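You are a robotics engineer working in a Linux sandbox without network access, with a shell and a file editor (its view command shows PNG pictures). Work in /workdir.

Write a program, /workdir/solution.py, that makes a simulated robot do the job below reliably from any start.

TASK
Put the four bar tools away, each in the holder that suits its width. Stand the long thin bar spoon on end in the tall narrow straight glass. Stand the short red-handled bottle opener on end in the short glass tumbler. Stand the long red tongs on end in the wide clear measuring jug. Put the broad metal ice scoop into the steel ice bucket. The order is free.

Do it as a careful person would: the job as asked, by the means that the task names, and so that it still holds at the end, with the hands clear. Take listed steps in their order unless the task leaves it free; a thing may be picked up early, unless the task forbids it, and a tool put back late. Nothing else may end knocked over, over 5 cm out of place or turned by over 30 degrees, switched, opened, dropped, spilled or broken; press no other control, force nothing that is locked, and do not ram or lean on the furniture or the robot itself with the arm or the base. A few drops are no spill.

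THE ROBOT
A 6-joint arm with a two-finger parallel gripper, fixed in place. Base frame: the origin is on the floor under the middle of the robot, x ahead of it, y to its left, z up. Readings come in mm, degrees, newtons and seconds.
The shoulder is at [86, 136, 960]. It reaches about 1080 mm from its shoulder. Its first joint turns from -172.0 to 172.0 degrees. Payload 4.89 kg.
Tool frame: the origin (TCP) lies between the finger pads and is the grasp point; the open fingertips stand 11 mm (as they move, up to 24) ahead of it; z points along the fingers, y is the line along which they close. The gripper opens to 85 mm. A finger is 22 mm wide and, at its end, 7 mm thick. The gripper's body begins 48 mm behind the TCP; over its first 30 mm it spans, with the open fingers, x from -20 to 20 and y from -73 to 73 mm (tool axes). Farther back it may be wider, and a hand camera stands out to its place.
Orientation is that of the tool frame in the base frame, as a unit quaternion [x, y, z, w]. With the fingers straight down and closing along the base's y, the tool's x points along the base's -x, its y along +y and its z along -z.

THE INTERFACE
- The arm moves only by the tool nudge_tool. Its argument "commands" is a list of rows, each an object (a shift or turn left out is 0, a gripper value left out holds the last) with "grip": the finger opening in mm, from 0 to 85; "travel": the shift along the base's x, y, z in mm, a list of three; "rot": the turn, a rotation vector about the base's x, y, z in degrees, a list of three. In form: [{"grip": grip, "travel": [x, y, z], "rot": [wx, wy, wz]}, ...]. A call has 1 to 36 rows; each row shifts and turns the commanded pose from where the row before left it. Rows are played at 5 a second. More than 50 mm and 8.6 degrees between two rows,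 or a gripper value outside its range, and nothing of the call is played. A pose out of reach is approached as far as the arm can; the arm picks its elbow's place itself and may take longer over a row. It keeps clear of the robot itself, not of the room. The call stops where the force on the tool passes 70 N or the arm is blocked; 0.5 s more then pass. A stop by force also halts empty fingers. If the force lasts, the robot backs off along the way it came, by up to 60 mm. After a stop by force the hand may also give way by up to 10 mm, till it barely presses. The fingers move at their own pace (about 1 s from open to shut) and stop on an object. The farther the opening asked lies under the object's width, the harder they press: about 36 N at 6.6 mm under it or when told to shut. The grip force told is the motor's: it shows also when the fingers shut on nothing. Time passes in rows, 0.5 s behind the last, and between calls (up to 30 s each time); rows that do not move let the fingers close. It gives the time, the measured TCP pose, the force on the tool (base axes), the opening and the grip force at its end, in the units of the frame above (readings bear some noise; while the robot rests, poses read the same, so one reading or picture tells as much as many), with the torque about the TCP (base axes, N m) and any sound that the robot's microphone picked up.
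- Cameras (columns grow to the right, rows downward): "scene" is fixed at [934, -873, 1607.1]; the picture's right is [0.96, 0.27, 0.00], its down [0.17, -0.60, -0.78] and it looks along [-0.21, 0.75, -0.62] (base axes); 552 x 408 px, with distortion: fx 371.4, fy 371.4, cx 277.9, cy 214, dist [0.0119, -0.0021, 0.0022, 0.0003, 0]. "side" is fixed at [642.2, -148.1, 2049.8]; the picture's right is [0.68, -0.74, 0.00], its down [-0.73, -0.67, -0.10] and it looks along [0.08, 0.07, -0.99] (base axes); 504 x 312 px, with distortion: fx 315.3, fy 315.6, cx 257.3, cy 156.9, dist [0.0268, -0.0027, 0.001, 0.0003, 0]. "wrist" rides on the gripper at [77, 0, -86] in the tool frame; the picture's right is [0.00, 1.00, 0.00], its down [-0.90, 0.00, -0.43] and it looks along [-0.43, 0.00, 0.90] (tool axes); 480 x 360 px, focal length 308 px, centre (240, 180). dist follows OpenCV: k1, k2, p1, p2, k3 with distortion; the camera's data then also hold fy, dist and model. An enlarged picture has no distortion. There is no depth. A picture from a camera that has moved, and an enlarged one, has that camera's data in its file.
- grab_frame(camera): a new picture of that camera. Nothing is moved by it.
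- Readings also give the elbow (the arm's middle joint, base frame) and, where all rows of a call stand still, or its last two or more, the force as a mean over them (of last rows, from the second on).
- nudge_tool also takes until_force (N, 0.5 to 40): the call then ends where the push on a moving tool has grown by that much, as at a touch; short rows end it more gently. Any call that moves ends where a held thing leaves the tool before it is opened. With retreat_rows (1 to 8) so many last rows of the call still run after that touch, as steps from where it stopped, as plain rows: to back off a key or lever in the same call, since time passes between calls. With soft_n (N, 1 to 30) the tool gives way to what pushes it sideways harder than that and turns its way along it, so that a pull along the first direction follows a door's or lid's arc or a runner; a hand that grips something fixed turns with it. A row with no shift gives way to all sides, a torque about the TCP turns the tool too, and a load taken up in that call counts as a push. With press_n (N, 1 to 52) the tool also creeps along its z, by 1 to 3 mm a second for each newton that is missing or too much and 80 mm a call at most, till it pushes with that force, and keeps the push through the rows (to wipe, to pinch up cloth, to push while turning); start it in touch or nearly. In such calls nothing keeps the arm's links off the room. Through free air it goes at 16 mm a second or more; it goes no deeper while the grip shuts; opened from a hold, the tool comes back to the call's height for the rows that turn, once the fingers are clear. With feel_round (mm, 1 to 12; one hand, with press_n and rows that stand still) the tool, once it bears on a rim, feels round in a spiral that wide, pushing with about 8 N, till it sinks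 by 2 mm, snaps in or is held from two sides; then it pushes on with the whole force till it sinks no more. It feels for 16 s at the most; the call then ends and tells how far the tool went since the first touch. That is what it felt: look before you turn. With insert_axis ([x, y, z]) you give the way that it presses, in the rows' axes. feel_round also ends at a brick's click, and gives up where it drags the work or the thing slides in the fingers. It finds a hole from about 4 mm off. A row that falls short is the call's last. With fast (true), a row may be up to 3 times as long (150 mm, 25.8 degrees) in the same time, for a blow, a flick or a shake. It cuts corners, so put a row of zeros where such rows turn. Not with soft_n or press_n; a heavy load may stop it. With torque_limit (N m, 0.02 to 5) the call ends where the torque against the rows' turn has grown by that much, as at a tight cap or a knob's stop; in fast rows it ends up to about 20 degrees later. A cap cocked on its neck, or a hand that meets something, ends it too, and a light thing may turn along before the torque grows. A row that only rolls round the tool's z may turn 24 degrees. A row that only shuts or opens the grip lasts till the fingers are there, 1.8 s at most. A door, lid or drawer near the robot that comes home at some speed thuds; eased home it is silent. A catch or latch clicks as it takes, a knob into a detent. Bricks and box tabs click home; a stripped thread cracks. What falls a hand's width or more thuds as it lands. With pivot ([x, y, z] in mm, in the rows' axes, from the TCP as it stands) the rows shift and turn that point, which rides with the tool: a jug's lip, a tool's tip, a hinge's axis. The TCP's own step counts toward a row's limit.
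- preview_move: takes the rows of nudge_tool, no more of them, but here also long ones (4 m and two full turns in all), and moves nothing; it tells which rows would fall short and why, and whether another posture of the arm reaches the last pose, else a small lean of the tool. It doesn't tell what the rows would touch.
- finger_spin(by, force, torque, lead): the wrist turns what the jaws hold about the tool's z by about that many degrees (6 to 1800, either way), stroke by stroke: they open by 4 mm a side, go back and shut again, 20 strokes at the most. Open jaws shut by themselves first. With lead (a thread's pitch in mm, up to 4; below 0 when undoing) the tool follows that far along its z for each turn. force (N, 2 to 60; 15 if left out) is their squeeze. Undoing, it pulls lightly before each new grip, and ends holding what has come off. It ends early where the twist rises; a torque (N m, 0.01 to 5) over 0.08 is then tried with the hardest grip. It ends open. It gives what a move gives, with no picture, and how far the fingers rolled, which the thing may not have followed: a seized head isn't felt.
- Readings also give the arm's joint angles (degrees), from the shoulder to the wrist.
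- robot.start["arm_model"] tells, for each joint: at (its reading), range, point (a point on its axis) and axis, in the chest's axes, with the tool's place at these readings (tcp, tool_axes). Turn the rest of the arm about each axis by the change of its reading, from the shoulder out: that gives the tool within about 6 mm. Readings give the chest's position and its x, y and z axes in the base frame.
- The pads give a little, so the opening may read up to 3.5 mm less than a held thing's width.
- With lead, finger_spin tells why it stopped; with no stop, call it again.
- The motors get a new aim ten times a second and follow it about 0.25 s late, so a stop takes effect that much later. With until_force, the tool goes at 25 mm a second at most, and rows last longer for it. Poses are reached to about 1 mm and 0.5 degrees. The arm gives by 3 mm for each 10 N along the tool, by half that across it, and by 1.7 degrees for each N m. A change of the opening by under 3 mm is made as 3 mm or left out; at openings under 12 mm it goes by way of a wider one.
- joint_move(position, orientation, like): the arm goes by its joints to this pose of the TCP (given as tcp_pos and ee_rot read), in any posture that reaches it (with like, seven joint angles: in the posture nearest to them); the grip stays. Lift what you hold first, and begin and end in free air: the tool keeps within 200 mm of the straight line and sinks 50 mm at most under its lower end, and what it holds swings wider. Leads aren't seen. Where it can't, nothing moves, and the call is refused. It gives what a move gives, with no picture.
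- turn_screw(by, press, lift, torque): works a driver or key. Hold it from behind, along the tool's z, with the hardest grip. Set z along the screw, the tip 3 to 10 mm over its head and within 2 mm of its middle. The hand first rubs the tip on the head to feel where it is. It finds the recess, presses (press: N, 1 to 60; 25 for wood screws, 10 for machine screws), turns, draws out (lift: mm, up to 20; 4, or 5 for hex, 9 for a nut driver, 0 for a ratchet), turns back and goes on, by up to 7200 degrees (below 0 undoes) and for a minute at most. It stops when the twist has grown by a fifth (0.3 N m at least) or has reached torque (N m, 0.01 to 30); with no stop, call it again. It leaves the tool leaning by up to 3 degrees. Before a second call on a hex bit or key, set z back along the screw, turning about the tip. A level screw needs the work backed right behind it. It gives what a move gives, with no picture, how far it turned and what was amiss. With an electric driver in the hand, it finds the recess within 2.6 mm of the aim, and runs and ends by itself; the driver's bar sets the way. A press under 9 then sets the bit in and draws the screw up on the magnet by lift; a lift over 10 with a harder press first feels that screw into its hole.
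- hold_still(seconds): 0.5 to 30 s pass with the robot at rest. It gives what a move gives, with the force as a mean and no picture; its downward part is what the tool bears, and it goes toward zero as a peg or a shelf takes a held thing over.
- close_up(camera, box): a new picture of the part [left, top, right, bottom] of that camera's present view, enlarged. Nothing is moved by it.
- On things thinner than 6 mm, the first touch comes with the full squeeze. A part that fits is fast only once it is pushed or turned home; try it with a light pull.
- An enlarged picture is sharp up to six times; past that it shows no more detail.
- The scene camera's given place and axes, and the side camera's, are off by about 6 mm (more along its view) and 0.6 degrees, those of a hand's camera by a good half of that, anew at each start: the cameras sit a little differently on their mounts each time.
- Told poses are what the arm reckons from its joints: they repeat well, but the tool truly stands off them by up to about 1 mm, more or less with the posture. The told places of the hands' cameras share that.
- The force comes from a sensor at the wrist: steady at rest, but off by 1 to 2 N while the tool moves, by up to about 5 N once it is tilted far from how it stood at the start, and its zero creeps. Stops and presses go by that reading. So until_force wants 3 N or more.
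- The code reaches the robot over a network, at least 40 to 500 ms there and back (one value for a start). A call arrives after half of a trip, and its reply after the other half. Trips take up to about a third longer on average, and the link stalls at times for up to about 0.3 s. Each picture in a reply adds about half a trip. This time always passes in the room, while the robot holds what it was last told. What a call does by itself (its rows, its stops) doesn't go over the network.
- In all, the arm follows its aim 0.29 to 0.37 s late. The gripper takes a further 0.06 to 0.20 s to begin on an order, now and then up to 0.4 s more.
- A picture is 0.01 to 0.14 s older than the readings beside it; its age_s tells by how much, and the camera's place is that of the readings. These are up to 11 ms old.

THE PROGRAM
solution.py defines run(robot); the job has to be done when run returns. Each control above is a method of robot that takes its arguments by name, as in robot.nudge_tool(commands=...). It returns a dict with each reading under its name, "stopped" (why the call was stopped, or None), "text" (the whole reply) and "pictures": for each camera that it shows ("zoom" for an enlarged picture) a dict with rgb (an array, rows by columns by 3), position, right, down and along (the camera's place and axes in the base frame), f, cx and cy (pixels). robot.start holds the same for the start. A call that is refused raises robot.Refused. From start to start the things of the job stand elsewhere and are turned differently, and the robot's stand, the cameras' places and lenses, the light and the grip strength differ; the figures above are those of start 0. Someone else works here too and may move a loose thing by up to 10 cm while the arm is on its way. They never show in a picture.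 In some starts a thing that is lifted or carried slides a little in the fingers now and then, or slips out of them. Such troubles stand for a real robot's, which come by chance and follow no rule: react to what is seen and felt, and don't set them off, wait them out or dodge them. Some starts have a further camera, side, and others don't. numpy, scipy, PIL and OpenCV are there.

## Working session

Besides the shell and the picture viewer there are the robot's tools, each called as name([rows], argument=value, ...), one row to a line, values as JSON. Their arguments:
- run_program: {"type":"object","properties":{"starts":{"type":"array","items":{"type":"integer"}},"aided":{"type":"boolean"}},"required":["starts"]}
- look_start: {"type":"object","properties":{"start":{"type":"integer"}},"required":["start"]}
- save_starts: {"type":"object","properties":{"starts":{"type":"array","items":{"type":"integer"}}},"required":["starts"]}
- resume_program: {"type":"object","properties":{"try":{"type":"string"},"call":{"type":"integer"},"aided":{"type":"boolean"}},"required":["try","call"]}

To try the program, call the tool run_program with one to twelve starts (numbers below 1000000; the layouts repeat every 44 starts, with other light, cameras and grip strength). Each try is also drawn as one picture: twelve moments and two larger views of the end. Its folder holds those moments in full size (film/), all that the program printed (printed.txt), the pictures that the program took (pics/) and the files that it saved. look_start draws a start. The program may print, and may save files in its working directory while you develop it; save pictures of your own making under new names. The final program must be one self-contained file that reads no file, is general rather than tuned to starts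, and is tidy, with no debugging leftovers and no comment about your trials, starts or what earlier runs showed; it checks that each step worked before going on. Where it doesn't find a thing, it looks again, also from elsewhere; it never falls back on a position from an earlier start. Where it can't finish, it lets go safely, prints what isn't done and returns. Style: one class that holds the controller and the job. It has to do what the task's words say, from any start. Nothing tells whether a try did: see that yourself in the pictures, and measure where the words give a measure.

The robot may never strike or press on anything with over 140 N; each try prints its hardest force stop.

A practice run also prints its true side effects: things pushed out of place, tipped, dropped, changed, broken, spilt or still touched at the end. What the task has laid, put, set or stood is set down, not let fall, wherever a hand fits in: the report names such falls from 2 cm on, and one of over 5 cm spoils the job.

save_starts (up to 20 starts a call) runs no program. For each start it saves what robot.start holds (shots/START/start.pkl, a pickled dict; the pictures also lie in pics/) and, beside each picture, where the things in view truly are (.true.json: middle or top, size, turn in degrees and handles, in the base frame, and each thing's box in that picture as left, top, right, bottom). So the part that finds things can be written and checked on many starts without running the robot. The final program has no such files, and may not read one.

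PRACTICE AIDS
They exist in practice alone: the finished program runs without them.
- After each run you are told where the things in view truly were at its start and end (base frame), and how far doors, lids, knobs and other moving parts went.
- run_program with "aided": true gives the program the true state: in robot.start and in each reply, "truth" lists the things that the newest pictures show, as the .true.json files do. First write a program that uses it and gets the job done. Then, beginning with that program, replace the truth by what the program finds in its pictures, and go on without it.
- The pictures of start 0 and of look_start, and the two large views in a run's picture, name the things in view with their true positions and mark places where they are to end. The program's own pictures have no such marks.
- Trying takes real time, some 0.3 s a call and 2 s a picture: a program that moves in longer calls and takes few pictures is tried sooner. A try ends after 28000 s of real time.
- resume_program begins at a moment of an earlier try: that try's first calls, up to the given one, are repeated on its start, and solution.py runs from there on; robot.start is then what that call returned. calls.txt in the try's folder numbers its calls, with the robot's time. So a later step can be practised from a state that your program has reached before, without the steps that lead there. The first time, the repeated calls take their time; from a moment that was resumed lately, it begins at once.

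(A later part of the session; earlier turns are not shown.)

```bash
cd /workdir; wc -l solution.py dev/p*.py; cat dev/p4_job.py
```

```text
  1386 solution.py
   224 dev/p0_head.py
   410 dev/p1_see.py
   394 dev/p2_plan.py
    49 dev/p3_move.py
   148 dev/p3b_look.py
   157 dev/p4_job.py
    79 dev/p5_aided.py
    74 dev/p5_log.py
     4 dev/p9_tail.py
  2925 total

    # ---------------------------------------------------------------- the job

    def land(self, tool, grip, grasp):
        """Lowers the open fingers round a tool until they feel the counter, then gives them room to close."""
        growth = fingertip_depth(grasp, np.mean(grip.held)) - fingertip_depth(grasp, grip.opening)
        touch = shifted(grasp, -growth * UP)
        if not self.slide(self.approach(touch, 10), 5.0, until_force=5.0):
            self.slide(shifted(touch, -8 * UP), 1.0, until_force=4.0)
        if self.pose[2, 3] - touch[2, 3] > 3:
            raise Setback(f"the fingers met something over the {tool.name}")
        if tool is not SPOON:
            self.slide(shifted(self.pose, (growth + (0 if grip.lean else 3)) * UP))

    def take(self, tool, grip, lift):
        """Shuts the fingers on a tool and lifts it that far."""
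        self.set_opening(0.0)
        self.opening = self.reading["grip_width"]
        if not grip.held[0] <= self.opening <= grip.held[1]:
            self.set_opening(grip.opening)
            raise Setback(f"the fingers missed the {tool.name}")
        self.held, self.grip, self.taken_from, self.taken_at = tool, grip, self.where.pop(tool), self.pose
        self.in_hand = gripped(np.linalg.inv(self.pose) @ self.taken_from)
        self.slide(shifted(self.pose, lift * UP), 10.0)

    def pick(self, tool):
        """Takes a tool that lies on the counter."""
        planned = levelled(tool, self.where[tool])
        grip, grasp, _ = self.plan_grasp(tool, self.where[tool])
        if grasp is None:
            raise Setback(f"there is no room to take the {tool.name}")
        self.set_opening(grip.opening)
        self.travel(self.approach(grasp, APPROACH))
        self.confirm(tool, 10)
        self.land(tool, grip, levelled(tool, self.where[tool]) @ np.linalg.inv(planned) @ grasp)
        self.confirm(tool, 5)
        self.take(tool, grip, LIFT)

    def pick_upright(self, tool):
        """Takes a tool that leans against the outside of its holder."""
        grip, lift = tool.grips[0], tool.holder.height + HOVER
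        grasp, entry = self.plan_upright_grasp(tool, grip, lift)
        self.set_opening(grip.opening)
        self.travel(entry)
        if self.slide(grasp, 5.0, until_force=4.0):
            raise Setback(f"the fingers met something before the {tool.name}")
        self.take(tool, grip, lift)

    def lay_down(self, hand):
        """Lays the held tool on the counter with the TCP at about this pose."""
        self.travel(shifted(hand, LIFT * UP))
        self.slide(shifted(hand, -15 * UP), 2.0, until_force=3.0)
        spreading = fingertip_depth(hand, self.grip.opening) - fingertip_depth(hand, self.opening)
        self.slide(shifted(self.pose, (max(spreading, 0) + 1) * UP))
        self.where[self.part_with()] = hand @ self.in_hand
        self.set_opening(self.grip.opening)
        self.slide(self.approach(self.pose, APPROACH), 10.0)

    def line_up(self):
        """Brings the held tool's tip over the middle of its holder, by sight; returns the TCP's pose for letting go."""
        hover, final, cost = self.plan_stand(self.held, self.grip, self.in_hand)
        for look, tolerance in enumerate((6, 6, 12, 16, 16)):
            if cost == np.inf:
                break
            self.travel(hover if look else self.plan_halt(hover))
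            self.in_hand = self.watch_held_tool()
            hover, final, cost = self.plan_stand(self.held, self.grip, self.in_hand, hover)
            if cost < np.inf and apart(self.held, self.pose @ self.in_hand, hover @ self.in_hand) < tolerance:
                self.slide(hover, 10.0)
                return final
        raise Setback(f"the {self.held.name} cannot be lined up with the {self.held.holder.name}")

    def lower(self, final):
        """Lowers the held tool until it feels its holder's floor; True if it does, and is not seen outside."""
        stopped = (self.slide(shifted(final, 14 * UP), 5.0, until_force=4.0)
                   or self.slide(shifted(final, -20 * UP), 1.5, until_force=3.0))
        if not stopped or self.pose[2, 3] - final[2, 3] > 20:
            return False
        return self.held.holder is BUCKET or self.tip_in_holder(self.held, self.pose @ self.watch_held_tool())

    def stand(self):
        tool = self.held
        for _ in range(3):
            final = self.line_up()
            hover = self.pose
            if self.lower(final):
                self.let_go()
                around = np.r_[middle(tool.holder, self.where[tool.holder]) + 50 * UP, tool.length / 2 + 70][None]
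                if not self.is_standing(tool, [self.look("wrist"), self.look("scene", around)]):
                    raise Setback(f"the {tool.name} is not seen in the {tool.holder.name}")
                return
            self.slide(hover, 10.0)
        raise Setback(f"the {tool.name} does not go into the {tool.holder.name}")

    def let_go(self):
        """Leaves the held tool in its holder."""
        tool = self.part_with()
        self.set_opening(self.grip.opening)
        self.slide(self.withdrawn(self.pose, tool, self.in_hand, RETREAT), 10.0)

    def put_away(self, tool):
        """Takes a tool and stands it; where the grasp at hand does not suit that, the tool is first laid afresh."""
        self.stood.discard(tool)
        for regrasps_left in (2, 1, 0):
            if self.where[tool][2, 0] > 0.7:
                self.pick_upright(tool)
            else:
                self.pick(tool)
            cost = self.plan_stand(tool, self.grip, self.in_hand)[2]
            parking, onward = self.plan_parking() if regrasps_left and cost > 45 else (None, np.inf)
            if parking is None or onward + 10 >= cost:
                return self.stand()
            self.lay_down(parking)

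    def get_clear(self):
        """Lays down what is held, and takes the hand up from the counter."""
        if self.held:
            parking, _ = self.plan_parking()
            self.lay_down(self.taken_at if parking is None else parking)
        if self.pose[2, 3] < COUNTER + APPROACH:
            self.slide(self.approach(self.pose, COUNTER + APPROACH - self.pose[2, 3]), 10.0)

    def abandon(self):
        """Lowers the held tool straight down until it rests on something, and leaves it there."""
        with suppress(Setback, self.robot.Refused):
            self.slide(shifted(self.pose, (COUNTER - self.pose[2, 3]) * UP), 5.0, until_force=3.0)
            self.let_go()

    def put_all_away(self, tools):
        while tools:
            tool = self.next_tool(tools)
            self.attempts[tool] += 1
            self.put_away(tool)
            tools.remove(tool)

    def run(self):
        """Surveys the counter and puts away what lies there, until all is done. An unseen thing is sought first."""
        done, searches = [], 0
        for rounds_left in range(19, -1, -1):
            try:
                self.get_clear()
                done = self.survey()
                ready = [tool for tool in TOOLS if tool in self.where and tool.holder in self.where]
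                searches = searches + 1 if len(done + ready) < len(TOOLS) else 0
                if len(done) == len(TOOLS) or (searches > 4 and not ready) or not rounds_left:
                    break
                if searches not in (1, 2):
                    self.put_all_away(ready)
            except (Setback, self.robot.Refused) as setback:
                print(f"Setback: {setback}.")
        if self.held:
            self.abandon()
        with suppress(Setback, self.robot.Refused):
            self.travel(self.pose_in(self.robot.start))
        for tool in TOOLS:
            if tool not in done:
                print(f"Not done: the {tool.name} is not seen in the {tool.holder.name}.")
```

```bash
cd /workdir; python3 - <<'E'
from PIL import Image
d='runs/040_start243/pics/'
names=['279_zoom','286_wrist','287_zoom','288_zoom','290_wrist','292_wrist','294_wrist','299_wrist','303_wrist']
W=Image.new('RGB',(1440,1080))
for i,n in enumerate(names):
    im=Image.open(d+n+'.png').convert('RGB'); im.thumbnail((480,360)); W.paste(im,((i%3)*480,(i//3)*360))
W.save('view/a.png')
E
cat dev/p3b_look.py
```

```text
    # ---------------------------------------------------------------- looking

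    def look(self, camera, around=None):
        """A new view, enlarged to show these spheres if any are given. What the robot itself hides is left out."""
        correction = self.corrections.get(camera, np.eye(4))
        if around is None:
            picture = self.robot.grab_frame(camera=camera)["pictures"][camera]
        else:
            box = View(self.robot.start["pictures"][camera], correction).box(around)
            picture = self.robot.close_up(camera=camera, box=box)["pictures"]["zoom"]
        hand = placed_spheres(self.pose, hand_spheres(self.reading["grip_width"]))
        own = hand[:12] if camera == "wrist" else np.r_[hand, self.arm_spheres(self.joints(self.pose)[0])]
        return View(picture, correction).without(own)

    def fixed_cameras(self):
        return [camera for camera in ("scene", "side") if camera in self.robot.start["pictures"]]

    def without_tools(self, views, but=None):
        """The views without the tools that are known to lie there."""
        spheres = [placed_spheres(where, tool_spheres(thing, True)) for thing, where in self.where.items()
                   if thing in TOOLS and thing is not but]
        return [view.without(np.concatenate(spheres)) for view in views] if spheres else views

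    def without_rim(self, views, holder):
        return [view.without(placed_spheres(self.where[holder], rim_spheres(holder)), 400) for view in views]

    def sweep(self):
        """Views of the whole counter by camera; the hand camera's are from somewhat other places each time."""
        self.set_opening(85.0)
        views = {"wrist": []}
        stray = self.random.uniform(-6, 6)
        x, y = combinations((350, 1080), (-750, 520))
        for reach, height, tilt, bearings in SURVEY:
            for bearing in np.radians(np.add(bearings, stray)):
                self.travel(rigid(turn(2, bearing) @ turn(1, -np.radians(tilt)) @ FINGERS_DOWN,
                                  np.r_[self.base[:2], height] + turn(2, bearing) @ (reach, 0, 0)))
                views["wrist"].append(self.look("wrist"))
                for camera in self.fixed_cameras():
                    if camera not in views:
                        views[camera] = [self.look(camera, np.c_[x, y, 0 * x + COUNTER + 50, 0 * x + 50])]
        return views

    def calibrate(self, views):
        """Finds how each camera truly sits, from the things on the counter."""
        hand_views = views["wrist"]
        found = {thing: find(thing, hand_views, *AREA) for thing in HOLDERS + TOOLS}
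        where = {thing: pose for thing, (pose, seen) in found.items() if seen > thing.sure}
        if len(where) < 4:
            raise Setback("too few things are seen on the counter")
        for _ in range(2):
            self.corrections["wrist"] = fit_camera(hand_views, where, 3.0, True)
            where = {thing: settle(thing, hand_views, place_of(thing, pose))[0] for thing, pose in where.items()}
        for camera in self.fixed_cameras():
            self.corrections[camera] = fit_camera(views[camera], where, 6.0, False)

    def find_holder(self, holder, views):
        pose, seen = find_again(holder, views, self.where[holder], 6) if holder in self.where else (None, 0)
        if seen < holder.sure:
            pose, seen = find(holder, views, *AREA)
        if seen > holder.sure:
            self.where[holder] = turned_to_handle(views, pose) if holder is JUG else pose

    def is_spoon_inside(self):
        """Whether the spoon is seen in its glass, from three sides. If it leans against the outside, notes where."""
        self.set_opening(85.0)
        views = []
        for _ in range(3):
            self.travel(self.plan_look(GLASS, views))
            views.append(self.look("wrist"))
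        views, foot = self.without_rim(views, GLASS), self.where[GLASS][:3, 3]
        inside = find_leaning(SPOON, views, foot)[1]
        pose, outside = find_spoon_outside(views, foot)
        if outside > max(inside, SPOON.sure_stood):
            self.where[SPOON] = pose
        return inside > SPOON.sure_stood and SPOON not in self.where

    def is_standing(self, tool, views):
        """Whether the tool is seen in its holder: in these views if the holder is clear, or else in a closer look."""
        def seen_in(some):
            foot = self.where[tool.holder][:3, 3]
            return find_leaning(tool, self.without_rim(some, tool.holder), foot)[1] > tool.sure_stood

        if tool.holder not in self.where:
            return False
        if tool is SPOON:
            return self.is_spoon_inside()
        if tool.holder is not BUCKET and seen_in(views):
            return True
        self.travel(self.plan_look(tool.holder))
        return seen_in([self.look("wrist")])

    def find_lying(self, tool, views):
        """A tool's pose on the counter and its match. Near where it left the fingers, it may have tumbled."""
        views = self.without_tools(views)
        low, high = AREA[0], (self.back_line() + 20, AREA[1][1])
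        flat = find(tool, views, low, high)
        if tool in self.left_at:
            low, high = self.left_at[tool] - 280, np.minimum(self.left_at[tool] + 280, high)
        elif flat[1] > tool.sure:
            return flat
        pose, seen = find_tumbled(tool, views, low, high)
        return (pose, seen - 0.03) if seen > flat[1] + 0.06 else flat

    def find_tool(self, tool, views):
        """Notes where a tool lies, if it does; True if it is seen in its holder instead."""
        expected = tool in self.stood
        if expected and self.is_standing(tool, views):
            return True
        pose, seen = self.find_lying(tool, views)
        if seen < tool.sure + 0.08 * expected:
            return not expected and self.is_standing(tool, views)
        if tool.holder in self.where and self.tip_in_holder(tool, pose):
            return True
        self.where[tool] = pose
        return False

    def survey(self):
        """Looks over the whole counter and notes where things are; returns the tools that stand in their holders."""
        views = self.sweep()
        if not self.corrections:
            self.calibrate(views)
        for holder in HOLDERS:
            self.find_holder(holder, sum(views.values(), []))
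        self.where = {holder: self.where[holder] for holder in HOLDERS if holder in self.where}
        return [tool for tool in (TONGS, SCOOP, OPENER, SPOON) if self.find_tool(tool, views["wrist"])]

    def confirm(self, tool, error):
        """Looks from close by at a tool that is known to about that many mm; it is a setback if it is not there."""
        was = self.where[tool]
        views = [self.look("wrist"), self.look("scene", np.r_[middle(tool, was), tool.length / 2 + 110][None])]
        self.where[tool], seen = find_again(tool, self.without_tools(views, tool), was, error)
        if seen < 0.08 or apart(tool, was, self.where[tool]) > error + 10:
            raise Setback(f"the {tool.name} is not where it was seen")

    def watch_held_tool(self):
        """Notes whether the held tool's holder has been moved; returns the tool's pose in the TCP's frame, as seen."""
        tool, holder = self.held, self.held.holder
        body = placed_spheres(self.pose @ self.in_hand, tool_spheres(tool)) + (0, 0, 0, 30)
        around = np.r_[body, [np.r_[middle(holder, self.where[holder]), holder.radius + 125]]]
        views = [self.look(camera, around) for camera in self.fixed_cameras()]
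        pose, seen = find_again(holder, views, self.where[holder], 6)
        if seen > holder.sure and apart(holder, pose, self.where[holder]) > 10:
            self.where[holder] = turned_to_handle(views, pose) if holder is JUG else pose
        if tool is not SPOON:
            views.append(self.look("wrist"))
        pose, seen = find_held(tool, self.without_rim(views, holder), self.pose, self.in_hand)
        return np.linalg.inv(self.pose) @ pose if seen > 0.13 else self.in_hand
```

View /workdir/view/a.png

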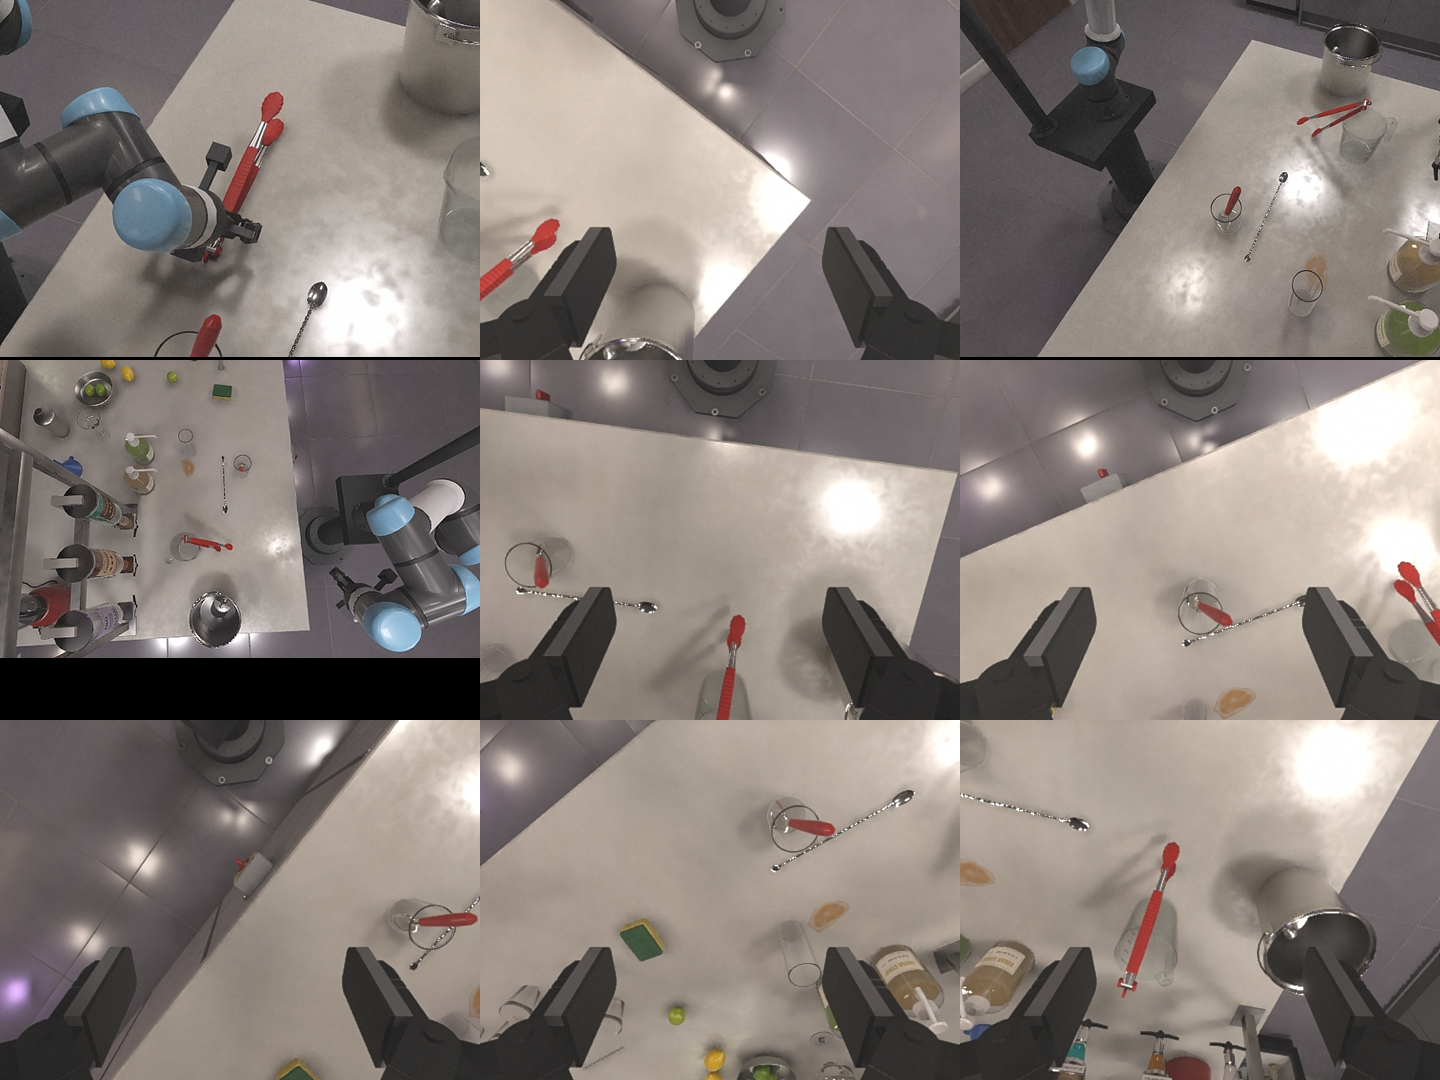

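```bash
cd /workdir; cat dev/p0_head.py
```

```text
"""Puts four bar tools away, each on end in its own holder.

Lengths are in mm and angles in radians unless a name says otherwise. Poses are 4 x 4 matrices in the base frame.
A tool's own frame has its origin at the tip that goes down, x along the tool and z up as it lies.
"""
import copy
from contextlib import suppress
from dataclasses import dataclass, replace

import cv2
import numpy as np
from scipy.spatial.transform import Rotation

COUNTER = 850.0     # height of the counter's top
APPROACH = 100.0    # how far from a grasp the hand stops for a look
LIFT = 45.0         # how far a tool is lifted before it is carried
HOVER = 30.0        # how far over the rim a tool's tip stops for a look
RETREAT = 105.0     # how far the hand draws back from a tool that it has stood
SAG = 0.17          # the slope by which a carried tool may come to hang down between the fingers
AREA = (290.0, -900.0), (1130.0, 580.0)     # corners of the part of the counter that is searched
UP = np.array([0.0, 0.0, 1.0])
FINGERS_DOWN = np.diag([-1.0, 1.0, -1.0])
# Rows of places from which the hand camera surveys the counter: reach, height, outward tilt and bearings in degrees.
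SURVEY = ((470, 1340, -14, (35, 5, -25, -55)), (560, 1350, 6, (-60, -36, -12, 12, 36)),
          (700, 1350, 26, (26, 8, -10, -28, -46, -62)))


@dataclass(frozen=True)
class Holder:
    name: str
    radius: float       # of the rim's middle
    height: float
    floor: float        # height of the inner floor
    wall: float         # half the thickness of the rim
    taper: float        # by how much the foot is narrower than the rim
    girth: float        # outer radius just under the rim
    lean: float         # degrees from upright at which its tool is let go
    overhang: float     # how far that tool may come to lean out over the rim
    sure: float         # the match from which it counts as seen


@dataclass(frozen=True)
class Grip:
    """A family of ways to take a tool."""
    places: tuple       # distances from the tip, the best first
    slants: tuple       # slants of the hand towards the tip in degrees, the best first
    opening: float      # finger opening that passes the tool there
    held: tuple         # least and greatest finger opening while it is held there
    lean: float = 0     # how many degrees the hand may lean to either side
    cost: float = 0     # above zero for grips that are meant for cramped places only


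@dataclass(frozen=True)
class Tool:
    name: str
    holder: Holder
    length: float
    axis: float         # height of its axis as it lies
    body: tuple         # (distance from the tip, radius) pairs that enclose it
    rise: float         # slope at which the hand draws back from it
    steady: float       # how surely it keeps its place between the fingers, from 0 to 1
    sure: float         # the match from which it counts as seen lying
    sure_stood: float   # the match from which it counts as seen in its holder
    grips: tuple


GLASS = Holder("tall glass", radius=31, height=150, floor=12, wall=2, taper=1, girth=32,
               lean=6, overhang=55, sure=0.22)
TUMBLER = Holder("tumbler", radius=39, height=92, floor=12, wall=2, taper=3, girth=40,
                 lean=11, overhang=15, sure=0.22)
JUG = Holder("measuring jug", radius=59.5, height=145, floor=7, wall=2, taper=8, girth=60,
             lean=12, overhang=15, sure=0.22)
BUCKET = Holder("ice bucket", radius=90.5, height=190, floor=7, wall=5, taper=13, girth=103,
                lean=14, overhang=0, sure=0.16)
HOLDERS = (GLASS, TUMBLER, JUG, BUCKET)
JUG_HANDLE_AND_SPOUT = np.array([(72, 0, 129, 13), (92, 0, 120, 14), (96, 0, 95, 13), (95, 0, 70, 13),
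                                 (94, 0, 45, 13), (-60, 0, 136, 14)], float)

OPENER = Tool("bottle opener", TUMBLER, length=140, axis=11, body=((14, 19), (30, 19), (50, 9), (110, 12), (132, 10)),
              rise=0.9, steady=0.5, sure=0.40, sure_stood=0.33,
              grips=(Grip((114, 90), (30, 20, 40, 10, 0, -20), 44, (15, 27)),
                     Grip((114, 90, 126, 68), (20, 40, 0, -20, -35), 36, (13, 27), lean=21, cost=90),
                     Grip((20,), (0, -20, 20), 56, (30, 46), cost=120)))
SCOOP = Tool("ice scoop", BUCKET, length=219, axis=27, body=((22, 30), (40, 38), (108, 38), (145, 10), (210, 12)),
             rise=1.2, steady=0.3, sure=0.30, sure_stood=0.30,
             grips=(Grip((195, 183), (35, 42, 28, 20, 0, -20), 48, (15, 27)),
                    Grip((195, 180, 206, 163), (35, 20, 0, -20, -35), 38, (12, 27), lean=36, cost=90),
                    Grip((95, 75, 55), (0, -20, 20), 85, (62, 80), cost=120)))
TONGS = Tool("tongs", JUG, length=288, axis=15, body=((10, 15), (60, 14), (240, 12), (276, 15)),
             rise=0.3, steady=0.5, sure=0.36, sure_stood=0.26,
             grips=(Grip((168, 190, 215, 140), (20, 10, 30, 0, 40, -20), 70, (7, 27)),
                    Grip((215, 235), (20, 40, 0, -20, -35), 46, (7, 27), lean=18, cost=90)))
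SPOON = Tool("bar spoon", GLASS, length=290, axis=3, body=((10, 11), (30, 12), (45, 4), (270, 4), (283, 8)),
             rise=0.3, steady=0.9, sure=0.30, sure_stood=0.24,
             grips=(Grip((225, 240, 205, 170, 130, 90), (0,), 30, (1.5, 8)),
                    Grip((225, 258, 170, 110, 60), (0, 12, -12, 24, -24, 33, -33), 20, (1.5, 8), lean=7, cost=90)))
TOOLS = (OPENER, SCOOP, TONGS, SPOON)


def rigid(rotation, position):
    """Poses from rotation matrices and positions, which broadcast against each other."""
    rotation, position = np.asarray(rotation, float), np.asarray(position, float)
    pose = np.zeros(np.broadcast_shapes(rotation.shape[:-2], position.shape[:-1]) + (4, 4))
    pose[..., :3, :3], pose[..., :3, 3], pose[..., 3, 3] = rotation, position, 1.0
    return pose


def turn(axis, angle):
    """Rotation matrices about the x, y or z axis (0, 1 or 2)."""
    angle = np.asarray(angle, float)
    i, j = (axis + 1) % 3, (axis + 2) % 3
    matrix = np.zeros(angle.shape + (3, 3))
    matrix[..., axis, axis] = 1.0
    matrix[..., i, i] = matrix[..., j, j] = np.cos(angle)
    matrix[..., j, i], matrix[..., i, j] = np.sin(angle), -np.sin(angle)
    return matrix


def shifted(pose, shift):
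    return rigid(pose[..., :3, :3], pose[..., :3, 3] + shift)


def carried(pose, points):
    """Points given in the frames of the poses, in the base frame: (..., points, 3)."""
    return points @ np.swapaxes(pose[..., :3, :3], -1, -2) + pose[..., None, :3, 3]


def combinations(*values):
    return [a.ravel() for a in np.meshgrid(*values, indexing="ij")]


def wrapped(angle):
    return (angle + np.pi) % (2 * np.pi) - np.pi


def fingertip_reach(opening):
    """How far the fingertips stand ahead of the TCP."""
    return np.sqrt(57.0 ** 2 - (opening / 2 - 6.5) ** 2) - 33.3


def fingertip_depth(rotation, opening):
    """How far the lowest corner of the fingertips lies under the TCP."""
    x, y, z = np.moveaxis(rotation[..., 2, :3], -1, 0)
    return 11 * np.abs(x) + (opening / 2 + 7) * np.abs(y) - fingertip_reach(opening) * z


def hand_spheres(opening):
    """Spheres (x, y, z, radius) in the TCP's frame that enclose the hand; the first four are the fingers."""
    half, tip = opening / 2, fingertip_reach(opening)
    pairs = [(0, half + 4, tip - 9, 12), (0, half + 7, tip - 30, 14), (0, half * 0.7 + 24, tip - 52, 18),
             (0, half * 0.35 + 40, tip / 2 - 63, 17), (0, 54, -74, 19), (0, 18, -70, 26)]
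    singles = [(0, 0, -122, 42), (0, 0, -160, 42), (0, 0, -200, 48), (0, 0, -255, 58),
               (81, 0, -101, 21), (54, 0, -114, 13), (-41, 0, -103, 24)]
    return np.array([(x, side * y, z, r) for x, y, z, r in pairs for side in (1, -1)] + singles, float)


def tool_spheres(tool, spread=False):
    """Spheres along a tool, in its own frame; spread is for tongs that have sprung open."""
    along, radius = np.array(tool.body, float).T
    u = np.linspace(along[0], along[-1], int(tool.length / 20))
    r = np.interp(u, along, radius)
    if spread and tool is TONGS:
        y = np.interp(u, (0, 264), (34, 4))
        return np.r_[np.c_[u, y, 0 * u, r], np.c_[u, -y, 0 * u, r]]
    return np.c_[u, 0 * u, 0 * u, r]


def rim_spheres(holder):
    angle = np.linspace(0, 2 * np.pi, 60)
    return np.stack(np.broadcast_arrays(holder.radius * np.cos(angle), holder.radius * np.sin(angle),
                                        holder.height - holder.wall, 3 * holder.wall), 1)


def placed_spheres(pose, spheres):
    centres = carried(pose, spheres[:, :3])
    return np.concatenate([centres, np.broadcast_to(spheres[:, 3:], centres.shape[:-1] + (1,))], -1)


def own_middle(thing):
    return np.array([thing.length / 2, 0, 0] if thing in TOOLS else [0, 0, thing.height / 2])


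def posed(thing, place):
    """Poses from places; a place is the x, y and z of a thing's middle, its heading, its pitch and its roll."""
    rotation = turn(2, place[..., 3]) @ turn(1, place[..., 4]) @ turn(0, place[..., 5])
    return rigid(rotation, place[..., :3] - rotation @ own_middle(thing))


def place_of(thing, pose):
    return np.r_[middle(thing, pose), Rotation.from_matrix(pose[:3, :3]).as_euler("ZYX")]


def resting(thing, x, y, heading):
    """Places of a tool that lies, or a holder that stands, on the counter."""
    height = COUNTER + (thing.axis if thing in TOOLS else thing.height / 2)
    return np.stack(np.broadcast_arrays(x, y, height, heading, 0.0, 0.0), -1)


def levelled(tool, pose):
    """A lying tool's pose without its roll."""
    return posed(tool, place_of(tool, pose) * (1, 1, 1, 1, 1, 0))


def middle(thing, pose):
    return pose[..., :3, :3] @ own_middle(thing) + pose[..., :3, 3]


def apart(thing, pose, other):
    """How far the ends of a tool, or the axis of a holder, lie apart in two poses."""
    ends = np.array([[0.0, 0, 0], [thing.length if thing in TOOLS else 0, 0, 0]])
    return np.linalg.norm(carried(pose, ends) - carried(other, ends), axis=-1).max(-1)


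def gripped(in_hand):
    """A tool's pose in the TCP's frame once the closing fingers have centred it."""
    swing, _, roll = Rotation.from_matrix(in_hand[:3, :3]).as_euler("YZX")
    return rigid(turn(1, swing) @ turn(0, roll), in_hand[:3, 3] * (1, 0, 1))


def sphere_gap(some, others):
    """Least distance between two sets of spheres."""
    a, b = some[..., :3], others[..., :3]
    square = (a * a).sum(-1)[..., None] + (b * b).sum(-1)[..., None, :] - 2 * a @ np.swapaxes(b, -1, -2)
    return (np.sqrt(np.maximum(square, 0)) - some[..., 3:] - others[..., None, :, 3]).min((-1, -2))
```

```bash
cd /workdir; cat dev/p1_see.py
```

```text
# An outline is a table with a row for each sample: its place (3), the way it runs (3), how far to the side it is
# seen, and its weights (3) for an edge, for red colour and for a thin part. A weight below zero: none belongs there.
EDGE, RED, THIN = np.eye(3)


def line(points, step, weights=EDGE, radii=None):
    """Samples along a line or, with radii, along both sides of a round body."""
    points = np.array(points, float)
    marks = np.r_[0, np.cumsum(np.linalg.norm(np.diff(points, axis=0), axis=1))]
    cuts = np.linspace(0, marks[-1], max(round(marks[-1] / step), 1) + 1)
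    ends = np.stack([np.interp(cuts, marks, column) for column in points.T], 1)
    way = np.diff(ends, axis=0)
    way /= np.linalg.norm(way, axis=1, keepdims=True)
    radius = np.interp((cuts[1:] + cuts[:-1]) / 2, marks, np.broadcast_to(radii or 0.0, marks.shape))
    return np.concatenate([np.c_[(ends[1:] + ends[:-1]) / 2, way, side * radius, np.tile(weights, (len(way), 1))]
                           for side in ((1, -1) if radii else (1,))])


def stretch(start, end, step, weights):
    """Samples along a tool's axis."""
    return line([(start, 0, 0), (end, 0, 0)], step, weights)


def rod(profile, step, weights=EDGE, axis=0):
    """Both sides of a round body along the x or z axis, from (distance, radius) pairs."""
    return line([at * np.eye(3)[axis] for at, _ in profile], step, weights, [radius for _, radius in profile])


def ring(radius, height, step, weights=EDGE, x=0.0, tube=None):
    angle = np.linspace(0, 2 * np.pi, 73)
    return line(np.c_[x + radius * np.cos(angle), radius * np.sin(angle), 0 * angle + height], step, weights, tube)


def mirrored(samples, axis=1):
    sign = np.ones(10)
    sign[[axis, axis + 3]] = -1
    return np.r_[samples, samples * sign]


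def tongs_outline(spread):
    """The tongs with their tips that far to each side."""
    def arm(*points):
        return [(u, np.interp(u, (0, 250), (spread, 8)), z) for u, z in points]
    plate = np.r_[line(arm((0, 0), (3, 9), (18, 14.5), (36, 12), (52, 5)), 9), line(arm((54, 6), (99, 9)), 15),
                  line(arm((99, 10.5), (244, 10.5)), 18)]
    colours = np.r_[line(arm((6, 0), (46, 0)), 10, 2 * RED), line(arm((64, 0), (90, 0)), 13, -2 * RED),
                    line(arm((104, 0), (240, 0)), 17, 2 * RED)]
    return np.r_[mirrored(np.r_[mirrored(plate, 2), colours]), ring(7, 0, 9, x=280), stretch(260, 284, 8, 2 * RED)]


BOWL_LIP = ((0, 0, -21), (1.5, 11, -20), (7, 21, -17), (14, 29, -11), (26, 35, -4), (40, 37, 1), (56, 37.5, 4),
            (129, 36, 5))
BOWL_BACK = (129, 0, 5), (129, 36, 5), (129, 35, -2), (129, 27, -16), (129, 13, -25), (129, 0, -27)
SCOOP_HANDLE = (140, 7), (147, 7), (200, 11), (212, 9.5)
OUTLINES = {
    SPOON: np.r_[mirrored(line([(0, 0, 2), (2, 5.5, 2), (8, 10.5, 2), (19, 12, 2), (30, 10, 2), (39, 3, 2)], 5)),
                 mirrored(line([(6, 4, 2), (14, 7, 2), (26, 7, 2), (35, 4, 2)], 5, 2 * THIN)),
                 stretch(40, 288, 7, 1.5 * THIN - 2 * RED), rod([(278, 4), (288, 4)], 5, THIN),
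                 rod([(276, 6), (282, 7.5), (288, 6)], 4), line([(290, -4, 0), (290, 4, 0)], 4),
                 rod([(50, 12), (245, 12)], 18, -1.5 * THIN), rod([(254, 7.5), (269, 7.5)], 5, -3 * THIN),
                 stretch(-24, -6, 6, -2 * THIN), stretch(296, 314, 6, -2 * THIN)],
    OPENER: np.r_[mirrored(line([(2.7, 0, 0), (2.7, 10, 0), (5, 15.5, 0), (10, 17.5, 0), (29, 17.5, 0), (36, 13, 0),
                                 (41, 5, 0)], 6, 0.5 * EDGE + THIN - RED)),
                  rod([(50, 7.5), (109, 11.5), (131, 10.3), (137, 7)], 8), line([(140, -4, 0), (140, 4, 0)], 4),
                  stretch(54, 136, 8, 2 * RED), stretch(12, 28, 8, -3 * THIN), stretch(146, 158, 6, -2 * RED),
                  rod([(60, 20), (135, 22)], 18, -RED)],
    SCOOP: np.r_[mirrored(np.r_[line(BOWL_LIP[:5], 5), line(BOWL_LIP[4:], 10), line(BOWL_BACK[:2], 4),
                                line(BOWL_BACK[2:], 7, EDGE / 2)]),
                 rod([(134, 7), (147, 7), (200, 11), (212, 9.5)], 10), line([(219, -4, 0), (219, 4, 0)], 3),
                 line([(35, 0, 9), (129, 0, 9)], 12, EDGE / 2, 36.0), stretch(10, 215, 25, -3 * RED),
                 line([(134, 0, 3), (215, 0, 3)], 6, THIN + EDGE), rod([(145, 21), (215, 24)], 10, -0.5 * THIN)],
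    TONGS: tongs_outline(35),
    GLASS: np.r_[ring(31, 150, 7), ring(30, 6, 14, 0.7 * EDGE), rod([(8, 30), (145, 31.5)], 17, axis=2)],
    TUMBLER: np.r_[ring(39, 92, 8), ring(36, 6, 16, 0.7 * EDGE), rod([(8, 36.5), (88, 40)], 13, axis=2)],
    JUG: np.r_[ring(60, 144.5, 13), ring(49.5, 2, 14), rod([(5, 52), (140, 60.5)], 11, axis=2)],
    BUCKET: np.r_[ring(91, 184.5, 18, tube=3.8), ring(80, 2, 25, 0.5 * EDGE), rod([(5, 80), (165, 87)], 16, axis=2)],
}
SHUT_TONGS = tongs_outline(2)
UPRIGHT_SPOON = np.r_[stretch(0, 290, 5, THIN + EDGE - RED), rod([(50, 10), (265, 10)], 10, -0.5 * (THIN + EDGE)),
                      stretch(-20, -4, 4, -THIN - EDGE), stretch(294, 310, 4, -THIN - EDGE)]
HELD_SCOOP = np.r_[mirrored(np.r_[line(BOWL_BACK, 4), line(BOWL_LIP, 8)]), rod(SCOOP_HANDLE, 10),
                   line([(20, 0, 9), (129, 0, 9)], 7, radii=36.0)]
SCOOP_BACK = np.r_[mirrored(line(BOWL_BACK, 4)), rod(SCOOP_HANDLE, 14),
                   mirrored(line([(129, 13, -1), (129, 28, -1), (129, 21, -13), (129, 0, -20)], 5, THIN - RED))]
JUG_HANDLE = line([(62, 0, 133), (92, 0, 124), (97, 0, 110), (94, 0, 36)], 8, radii=9.0)


class View:
    """A picture with its camera: where things fall in it, and how well it shows an outline."""

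    def __init__(self, picture, correction=np.eye(4)):
        self.rgb = np.asarray(picture["rgb"], np.uint8)
        self.told = rigid(np.transpose([picture["right"], picture["down"], picture["along"]]), picture["position"])
        self.pose = self.told @ correction
        self.focal = picture["f"], picture.get("fy", picture["f"])
        self.centre = picture["cx"], picture["cy"]
        self.distortion = picture.get("dist")
        self.depth = np.full(self.rgb.shape[:2], 1e4, np.float32)
        self.maps = {}

    def pixels(self, x, y, z):
        """Column and row of points in the camera's frame, counted from the middle of the first pixel."""
        z = np.maximum(z, 1)
        x, y = np.clip(x / z, -2, 2), np.clip(y / z, -2, 2)
        if self.distortion is not None:
            k1, k2, p1, p2, _ = self.distortion
            square = x * x + y * y
            gain = 1 + square * (k1 + k2 * square) + 2 * (p1 * y + p2 * x)
            x, y = x * gain + p2 * square, y * gain + p1 * square
        return self.centre[0] - 0.5 + self.focal[0] * x, self.centre[1] - 0.5 + self.focal[1] * y

    def project(self, points):
        """Column, row and depth of points in the base frame."""
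        x, y, z = carried(np.linalg.inv(self.pose), points).T
        return *self.pixels(x, y, z), z

    def without(self, spheres, ahead=0.0):
        """The same view, but for what lies in or behind these spheres, or up to that far ahead of them."""
        cover = np.full_like(self.depth, 1e4)
        for u, v, z, radius in sorted(zip(*self.project(spheres[:, :3]), spheres[:, 3]), key=lambda disc: -disc[2]):
            if z > radius + 15:
                size = round(self.focal[0] * radius / z)
                cv2.circle(cover, (round(u), round(v)), size, float(z - radius - ahead), -1)
        view = copy.copy(self)
        view.depth = np.minimum(self.depth, cover)
        return view

    def box(self, spheres):
        """Left, top, right and bottom of the part of the picture that shows these spheres."""
        u, v, z = self.project(spheres[:, :3])
        margin, size = self.focal[0] * spheres[:, 3] / np.maximum(z, 100), np.array(self.depth.shape[::-1])
        first = np.clip([(u - margin).min(), (v - margin).min()], 0, size - 40)
        return [int(edge) for edge in np.r_[first, np.clip([(u + margin).max(), (v + margin).max()], first + 40, size)]]

    def features(self, blur, scale):
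        """Maps of how sharp edges run (as the doubled angle), of red colour and of thin parts, packed into bytes."""
        blur, window = (2 ** (round(2 * np.log2(size)) / 2) for size in (np.clip(blur * scale, 0.7, 11), 25 * scale))
        if (blur, window) not in self.maps:
            def smooth(image, share):
                return cv2.GaussianBlur(image, (0, 0), share * blur)
            light = np.log(self.rgb + np.float32(25))
            gx, gy = (cv2.Scharr(smooth(light, 0.55), cv2.CV_32F, *order, scale=1 / 32) for order in ((1, 0), (0, 1)))
            xx, yy, xy = (smooth(product.mean(-1), 0.8) for product in (gx * gx, gy * gy, gx * gy))
            energy = xx + yy
            energy = 2 * np.percentile(energy, 30) + (0.004 / blur) ** 2 + 0.5 * energy + 1.5 * smooth(energy, 3)
            rgb = cv2.GaussianBlur(self.rgb.astype(np.float32), (0, 0), 0.6)
            red = np.clip((rgb[..., 0] - rgb[..., 1:].max(-1)) / (rgb[..., 0] + 15) * 5 - 1.1, 0, 1)
            ground = cv2.medianBlur(self.rgb[..., 1], 2 * int(min(window, 100)) + 1)
            thin = smooth(np.abs(light[..., 1] - np.log(ground + np.float32(25))), 0.8)
            maps = np.dstack([(yy - xx) / energy, -2 * xy / energy, np.minimum(1.3 * smooth(red, 0.7), 1),
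                              thin / (0.07 + 0.6 * thin + 0.7 * smooth(thin, 3))])
            self.maps[blur, window] = np.uint8(np.clip(128.5 + 100 * maps, 0, 255))
        return self.maps[blur, window]

    def shows(self, outline, poses, blur):
        """For each pose and sample: how well it is borne out, and whether it is in sight. The blur is in mm."""
        local = (np.linalg.inv(self.pose) @ poses).astype(np.float32)
        samples = outline.T.astype(np.float32)
        x, y, z = np.swapaxes(local[:, :3, :3] @ samples[:3] + local[:, :3, 3:], 0, 1)
        a, b, c = np.swapaxes(local[:, :3, :3] @ samples[3:6], 0, 1)
        nx, ny, nz = b * z - c * y, c * x - a * z, a * y - b * x
        crosswise = np.sqrt(np.maximum(nx * nx + ny * ny + nz * nz - samples[6] ** 2, 1))
        aside = samples[6] / crosswise
        x, y, z = x + aside * nx, y + aside * ny, z + aside * nz
        u, v = self.pixels(x, y, z)
        seen = (z > 20) & (z < cv2.remap(self.depth, u, v, cv2.INTER_NEAREST)) & (crosswise > 0.25 * z)
        if not seen.any():
            return 0 * u, seen
        found = cv2.remap(self.features(blur, self.focal[0] / z[seen].mean()), u, v, cv2.INTER_LINEAR)
        found = (found - np.float32(128)) / 100
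        du, dv = a * z - c * x, b * z - c * y
        edge = (found[..., 0] * (du * du - dv * dv) + found[..., 1] * 2 * du * dv) / (du * du + dv * dv + 1)
        return (samples[7] * edge + samples[8] * found[..., 2] + samples[9] * found[..., 3]) * seen, seen


def tally(outline, views, poses, blur):
    """For each pose and sample, summed over the views: how well it is borne out, and how often it is in sight."""
    total, count = np.zeros((2, len(poses), len(outline)), np.float32)
    centres = carried(poses, outline[:, :3].mean(0, keepdims=True))[:, 0]
    size = np.linalg.norm(outline[:, :3].std(0)) * 1.5 + 10
    for view in views:
        u, v, z = view.project(centres)
        rows, columns = view.depth.shape
        beside = np.maximum(np.abs(u - columns / 2) - columns / 2, np.abs(v - rows / 2) - rows / 2)
        near = np.flatnonzero((z > 0) & (beside * z < size * view.focal[0]))
        for some in np.array_split(near, 1 + len(near) * len(outline) // 100000) if len(near) else ():
            value, seen = view.shows(outline, poses[some], blur)
            total[some] += value
            count[some] += seen
    return total, count


def match(outline, views, poses, blur):
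    """How well the views together show an outline at each of the poses: about 0 for nothing, 0.4 for a clear sight."""
    weights = np.maximum(outline[:, 7:], 0).sum(1)
    total, count = tally(outline, views, poses, blur)
    return total.sum(1) / ((count + 0.4) @ weights)


def climb(rate, starts, steps, rounds=10, brood=24):
    """Improves rows of numbers by random steps that shrink; returns the rows, best first, and their rates."""
    random = np.random.default_rng(0)
    best = np.array(starts, float)
    for share in np.geomspace(1, 0.12, rounds):
        moves = random.normal(size=(len(best), brood, len(steps))) * steps * share
        moves[:, 0] = 0
        tries = best[:, None] + moves
        rates = rate(tries.reshape(-1, len(steps))).reshape(len(best), brood)
        best, rates = tries[np.arange(len(best)), rates.argmax(1)], rates.max(1)
    order = np.argsort(-rates)
    return best[order], rates[order]


def peaks(rates, count):
    """Rows and columns of the highest separate peaks of a map."""
    rows, columns = np.nonzero(rates == cv2.dilate(rates, np.ones((7, 7))))
    best = np.argsort(-rates[rows, columns])[:count]
    return rows[best], columns[best]


def likely_stands(holder, views, low, high):
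    """Places (see posed) between two corners of the counter where a holder may well stand."""
    x, y = np.meshgrid(np.arange(low[0], high[0], 7), np.arange(low[1], high[1], 7))
    places = resting(holder, x, y, 0)
    rates = match(OUTLINES[holder][::2], views, posed(holder, places).reshape(-1, 4, 4), 4.5)
    return places[peaks(rates.reshape(x.shape), 6)]


def likely_lies(tool, views, low, high, lift=0.0):
    """Places between two corners of the counter where a tool may well lie; its outline is slid over a plan view."""
    cell = 3.0
    half = int(tool.length / 2 / cell) + 10
    x, y = np.meshgrid(*(np.arange(a - half * cell, b + half * cell, cell) for a, b in zip(low, high)))
    probes = np.array([(0, 0, 0, np.cos(angle), np.sin(angle), 0, 0, *weights) for angle, weights in zip(
        np.radians((0, 90, 45, 135, 0, 0)), (EDGE, EDGE, EDGE, EDGE, RED, THIN))])
    points = np.c_[x.ravel(), y.ravel(), np.full(x.size, COUNTER + tool.axis + lift)]
    total, count = tally(probes, views, rigid(np.eye(3), points), 4.0)
    seen = (total / (count + 0.4)).reshape(x.shape + (6,))
    plan = np.dstack([(seen[..., 0:4:2] - seen[..., 1:4:2]) / 2, seen[..., 4:]])
    outline = OUTLINES[tool]
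    spots = outline[:, :3] + outline[:, 6:7] * np.cross(outline[:, 3:6], -UP) - own_middle(tool)
    rates, headings = np.float32(-np.inf), np.float32(0)
    for heading in np.linspace(0, 2 * np.pi, int(tool.length / 3), endpoint=False, dtype=np.float32):
        columns, rows, _ = np.rint(spots @ turn(2, heading).T / cell + half).astype(int).T
        doubled = 2 * (np.arctan2(outline[:, 4], outline[:, 3]) + heading)
        weights = np.c_[outline[:, 7] * np.cos(doubled), outline[:, 7] * np.sin(doubled), outline[:, 8:]]
        stencil = np.zeros((2 * half + 1, 2 * half + 1, 4), np.float32)
        np.add.at(stencil, (rows, columns), weights)
        rate = cv2.matchTemplate(plan, stencil, cv2.TM_CCORR)
        rates, headings = np.maximum(rate, rates), np.where(rate > rates, heading, headings)
    best = peaks(rates, 6)
    x, y = x[half:, half:][best], y[half:, half:][best]
    return np.concatenate([resting(tool, x, y, headings[best] + flip) for flip in (0, np.pi)]) + [0, 0, lift, 0, 0, 0]


def fit(outline, views, poses_of, starts, steps, keep=10, doubt=None):
    """Fits an outline whose poses follow from rows of numbers; returns the best pose and how well that is shown.

    The steps are those for each number that move the outline by about a millimetre; doubt weighs against unlikely rows.
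    """
    def rate(numbers, blur):
        return match(outline, views, poses_of(numbers), blur) - (doubt(numbers) if doubt else 0)

    left, best = starts[np.argsort(-rate(starts, 4.0))], []
    while len(left) and len(best) < keep:
        best.append(left[0])
        left = left[(np.abs(left - left[0]) > 12 * np.array(steps)).any(1)]
    for blur in (4.0, 1.6):
        rounds = 3 * np.count_nonzero(steps)
        best, rates = climb(lambda tries: rate(tries, blur), best, np.multiply(steps, blur), rounds)
        best = best[:4]
    return poses_of(best[0]), rates[0]


def settle(thing, views, places, doubt=None):
    """Fits a thing that rests on the counter, from some likely places."""
    steps = (1, 1, 0, 0, 0, 0) if thing in HOLDERS else (1, 1, 0, 1.5 / thing.length, 0, 0.03 * (thing is SCOOP))
    return fit(OUTLINES[thing], views, lambda tries: posed(thing, tries), np.atleast_2d(places), steps, doubt=doubt)


def find(thing, views, low, high):
    """Fits a thing that rests between two corners of the counter."""
    return settle(thing, views, (likely_stands if thing in HOLDERS else likely_lies)(thing, views, low, high))


def find_again(thing, views, pose, error):
    """Fits a thing where it was last seen, to within about that many mm, or some way off if that is clearly better."""
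    place = place_of(thing, pose)
    x, y = combinations(*[(-1.3 * error, 0, 1.3 * error)] * 2)
    near = settle(thing, views, place + np.c_[x, y, np.zeros((len(x), 4))],
                  lambda tries: 0.02 * (apart(thing, posed(thing, tries), pose) / error) ** 2)
    others = (likely_stands if thing in HOLDERS else likely_lies)(thing, views, place[:2] - 125, place[:2] + 125)
    if thing in HOLDERS:
        others[:, 3] = place[3]
    far = settle(thing, views, others[np.cos(others[:, 3] - place[3]) > 0])
    return far if far[1] > max(near[1], 0.12) + 0.08 else near


def find_tumbled(tool, views, low, high):
    """Fits a tool that may lie rolled over, or propped on something, between two corners of the counter."""
    def sunk(tries):
        lower_end = tries[:, 2] - COUNTER - np.abs(np.sin(tries[:, 4])) * tool.length / 2
        return 0.02 * (np.maximum(1 - lower_end, 0) + np.maximum(lower_end - 42, 0))

    places = np.concatenate([likely_lies(tool, views, low, high, lift) for lift in (0, 15, 30)])
    pitch, roll = combinations((-0.24, -0.16, -0.08, 0, 0.08, 0.16, 0.24), np.radians(np.arange(0, 360, 30)))
    places = (places[:, None] + np.c_[np.zeros((len(roll), 4)), pitch, roll]).reshape(-1, 6)
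    steps = (1, 1, 1.5, 1.5 / tool.length, 2 / tool.length, 0.04)
    return fit(OUTLINES[tool], views, lambda tries: posed(tool, tries), places, steps, 24, sunk)


def find_leaning(tool, views, foot):
    """Fits a tool that leans in its holder, which stands at that point."""
    holder = tool.holder

    def leaning(numbers):
        toward, roll, back, aside, lean, rise = np.moveaxis(numbers, -1, 0)
        inner = 0.85 * holder.radius
        tip = np.stack([-back.clip(-inner, inner), aside.clip(-inner, inner), holder.floor + rise.clip(-5, 30)], -1)
        return rigid(turn(2, toward), foot) @ rigid(turn(1, lean.clip(0, 0.9) - np.pi / 2) @ turn(0, roll), tip)

    toward, roll, back = combinations(np.radians(np.arange(0, 360, 5)), np.radians(np.arange(0, 360, 20)),
                                      holder.radius * np.linspace(-0.4, 0.8, 7))
    lean = np.arctan((back + holder.radius - 6) / (holder.height - holder.floor))
    starts = np.c_[toward, roll, back, 0 * back, lean, 0 * back + 3]
    outline = {SPOON: UPRIGHT_SPOON, SCOOP: SCOOP_BACK}.get(tool, OUTLINES[tool])
    return fit(outline, views, leaning, starts, (0.015, 0.04, 1, 1, 1 / tool.length, 1), 20)


def find_spoon_outside(views, foot):
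    """Fits the spoon as it stands on the counter and leans against the outside of its glass."""
    def leaning(numbers):
        toward, back, aside, rise = np.moveaxis(numbers, -1, 0)
        axis = np.stack([back.clip(2, 60), aside.clip(-20, 20), GLASS.height + 0 * back], -1)
        tip = (-GLASS.girth - 3, 0, GLASS.height) - axis + rise.clip(-4, 4)[..., None] * UP
        lean = np.arctan2(np.hypot(axis[..., 0], axis[..., 1]), GLASS.height)
        rotation = turn(2, np.arctan2(axis[..., 1], axis[..., 0])) @ turn(1, lean - np.pi / 2)
        return rigid(turn(2, toward), foot) @ rigid(rotation, tip)

    starts = combinations(np.radians(np.arange(0, 360, 6)), np.arange(4, 60, 6), (-12, -6, 0, 6, 12), 0)
    return fit(UPRIGHT_SPOON, views, leaning, np.transpose(starts), (0.03, 0.7, 0.7, 1), 20)


def find_held(tool, views, hand, in_hand):
    """Fits a tool in the fingers of a hand at that pose: about as it was, unless it has clearly slid or swung."""
    axis = in_hand[:3, 0]
    pivot = in_hand[:3, 3] - axis * (axis @ in_hand[:3, 3])

    def slid(numbers):
        swing, along, across, roll = np.moveaxis(numbers, -1, 0)
        shift = along[..., None] * axis + across.clip(-15, 15)[..., None] * np.cross(axis, (0, 1, 0))
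        return hand @ rigid(turn(1, swing), pivot + shift) @ shifted(in_hand, -pivot) @ rigid(turn(0, roll), 0 * UP)

    def doubt(numbers):
        change = np.abs(numbers)
        return tool.steady * (0.08 * np.tanh(change @ (2, 0.02, 0.04, 1)) + change @ (0.12, 0.002, 0, 0))

    outline = {SPOON: UPRIGHT_SPOON, SCOOP: HELD_SCOOP}.get(tool, OUTLINES[tool])
    if tool is TONGS and abs(in_hand[1, 1]) > 0.7:
        outline = SHUT_TONGS
    starts = np.transpose(combinations(np.radians(np.arange(-75, 76, 1.5)), (-6, 0, 6), (-5, 0, 5), 0))
    steps = (1 / tool.length, 1, 1, 0.03 * (tool is SCOOP))
    far = fit(outline, views, slid, starts, steps, doubt=doubt)
    near = fit(outline, views, slid, np.zeros((1, 4)), steps,
               doubt=lambda tries: doubt(tries) + 0.02 * (apart(tool, slid(tries), hand @ in_hand) / 6) ** 2)
    return far if far[1] > near[1] + 0.01 + 0.03 * tool.steady else near


def turned_to_handle(views, jug):
    """The jug's pose with its x axis towards the handle."""
    poses = jug @ rigid(turn(2, np.radians(np.arange(0, 360, 3))), np.zeros(3))
    return poses[match(JUG_HANDLE, views, poses, 2.5).argmax()]


def fit_camera(views, where, error, moving):
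    """Corrects the views of one camera, whose pose is off by about that many mm, so that they fit the things.

    A camera that moves sees each thing from several places; only its views' agreement counts then.
    """
    sights = {thing: [view for view in views if view.shows(OUTLINES[thing], pose[None], 4.0)[1].mean() > 0.5]
              for thing, pose in where.items()}
    spread = np.repeat([error, np.radians(error / 10)], 3)

    def correction(numbers):
        return rigid(Rotation.from_rotvec(numbers[..., 3:]).as_matrix(), numbers[..., :3])

    def rate(tries, blur):
        total = -0.01 * ((tries / spread) ** 2).sum(1)
        undo = np.linalg.inv(correction(tries))
        for thing, seen_in in sights.items():
            poses = [view.pose @ undo @ np.linalg.inv(view.told) @ where[thing] for view in seen_in]
            if moving and poses:
                centre = middle(thing, where[thing])
                shifts = [middle(thing, pose) - centre for pose in poses]
                rays = [view.pose[:3, 3] - centre for view in seen_in]
                drift = np.mean([shift - np.outer(shift[:, 2] / ray[2], ray) for shift, ray in zip(shifts, rays)], 0)
                poses = [shifted(pose, -drift) for pose in poses]
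            total = total + sum(view.shows(OUTLINES[thing], pose, blur)[0].mean(1)
                                for view, pose in zip(seen_in, poses))
        return total

    now = np.linalg.inv(views[0].told) @ views[0].pose
    best = np.tile(np.r_[now[:3, 3], Rotation.from_matrix(now[:3, :3]).as_rotvec()], (1 if moving else 5, 1))
    best, _ = climb(lambda tries: rate(tries, 4.0), best, spread * (1 if moving else 1.5), 12, 40)
    best, _ = climb(lambda tries: rate(tries, 1.6), best[:1], spread / 2, 25, 60)
    for view in views:
        view.pose = view.told @ correction(best[0])
    return correction(best[0])
```

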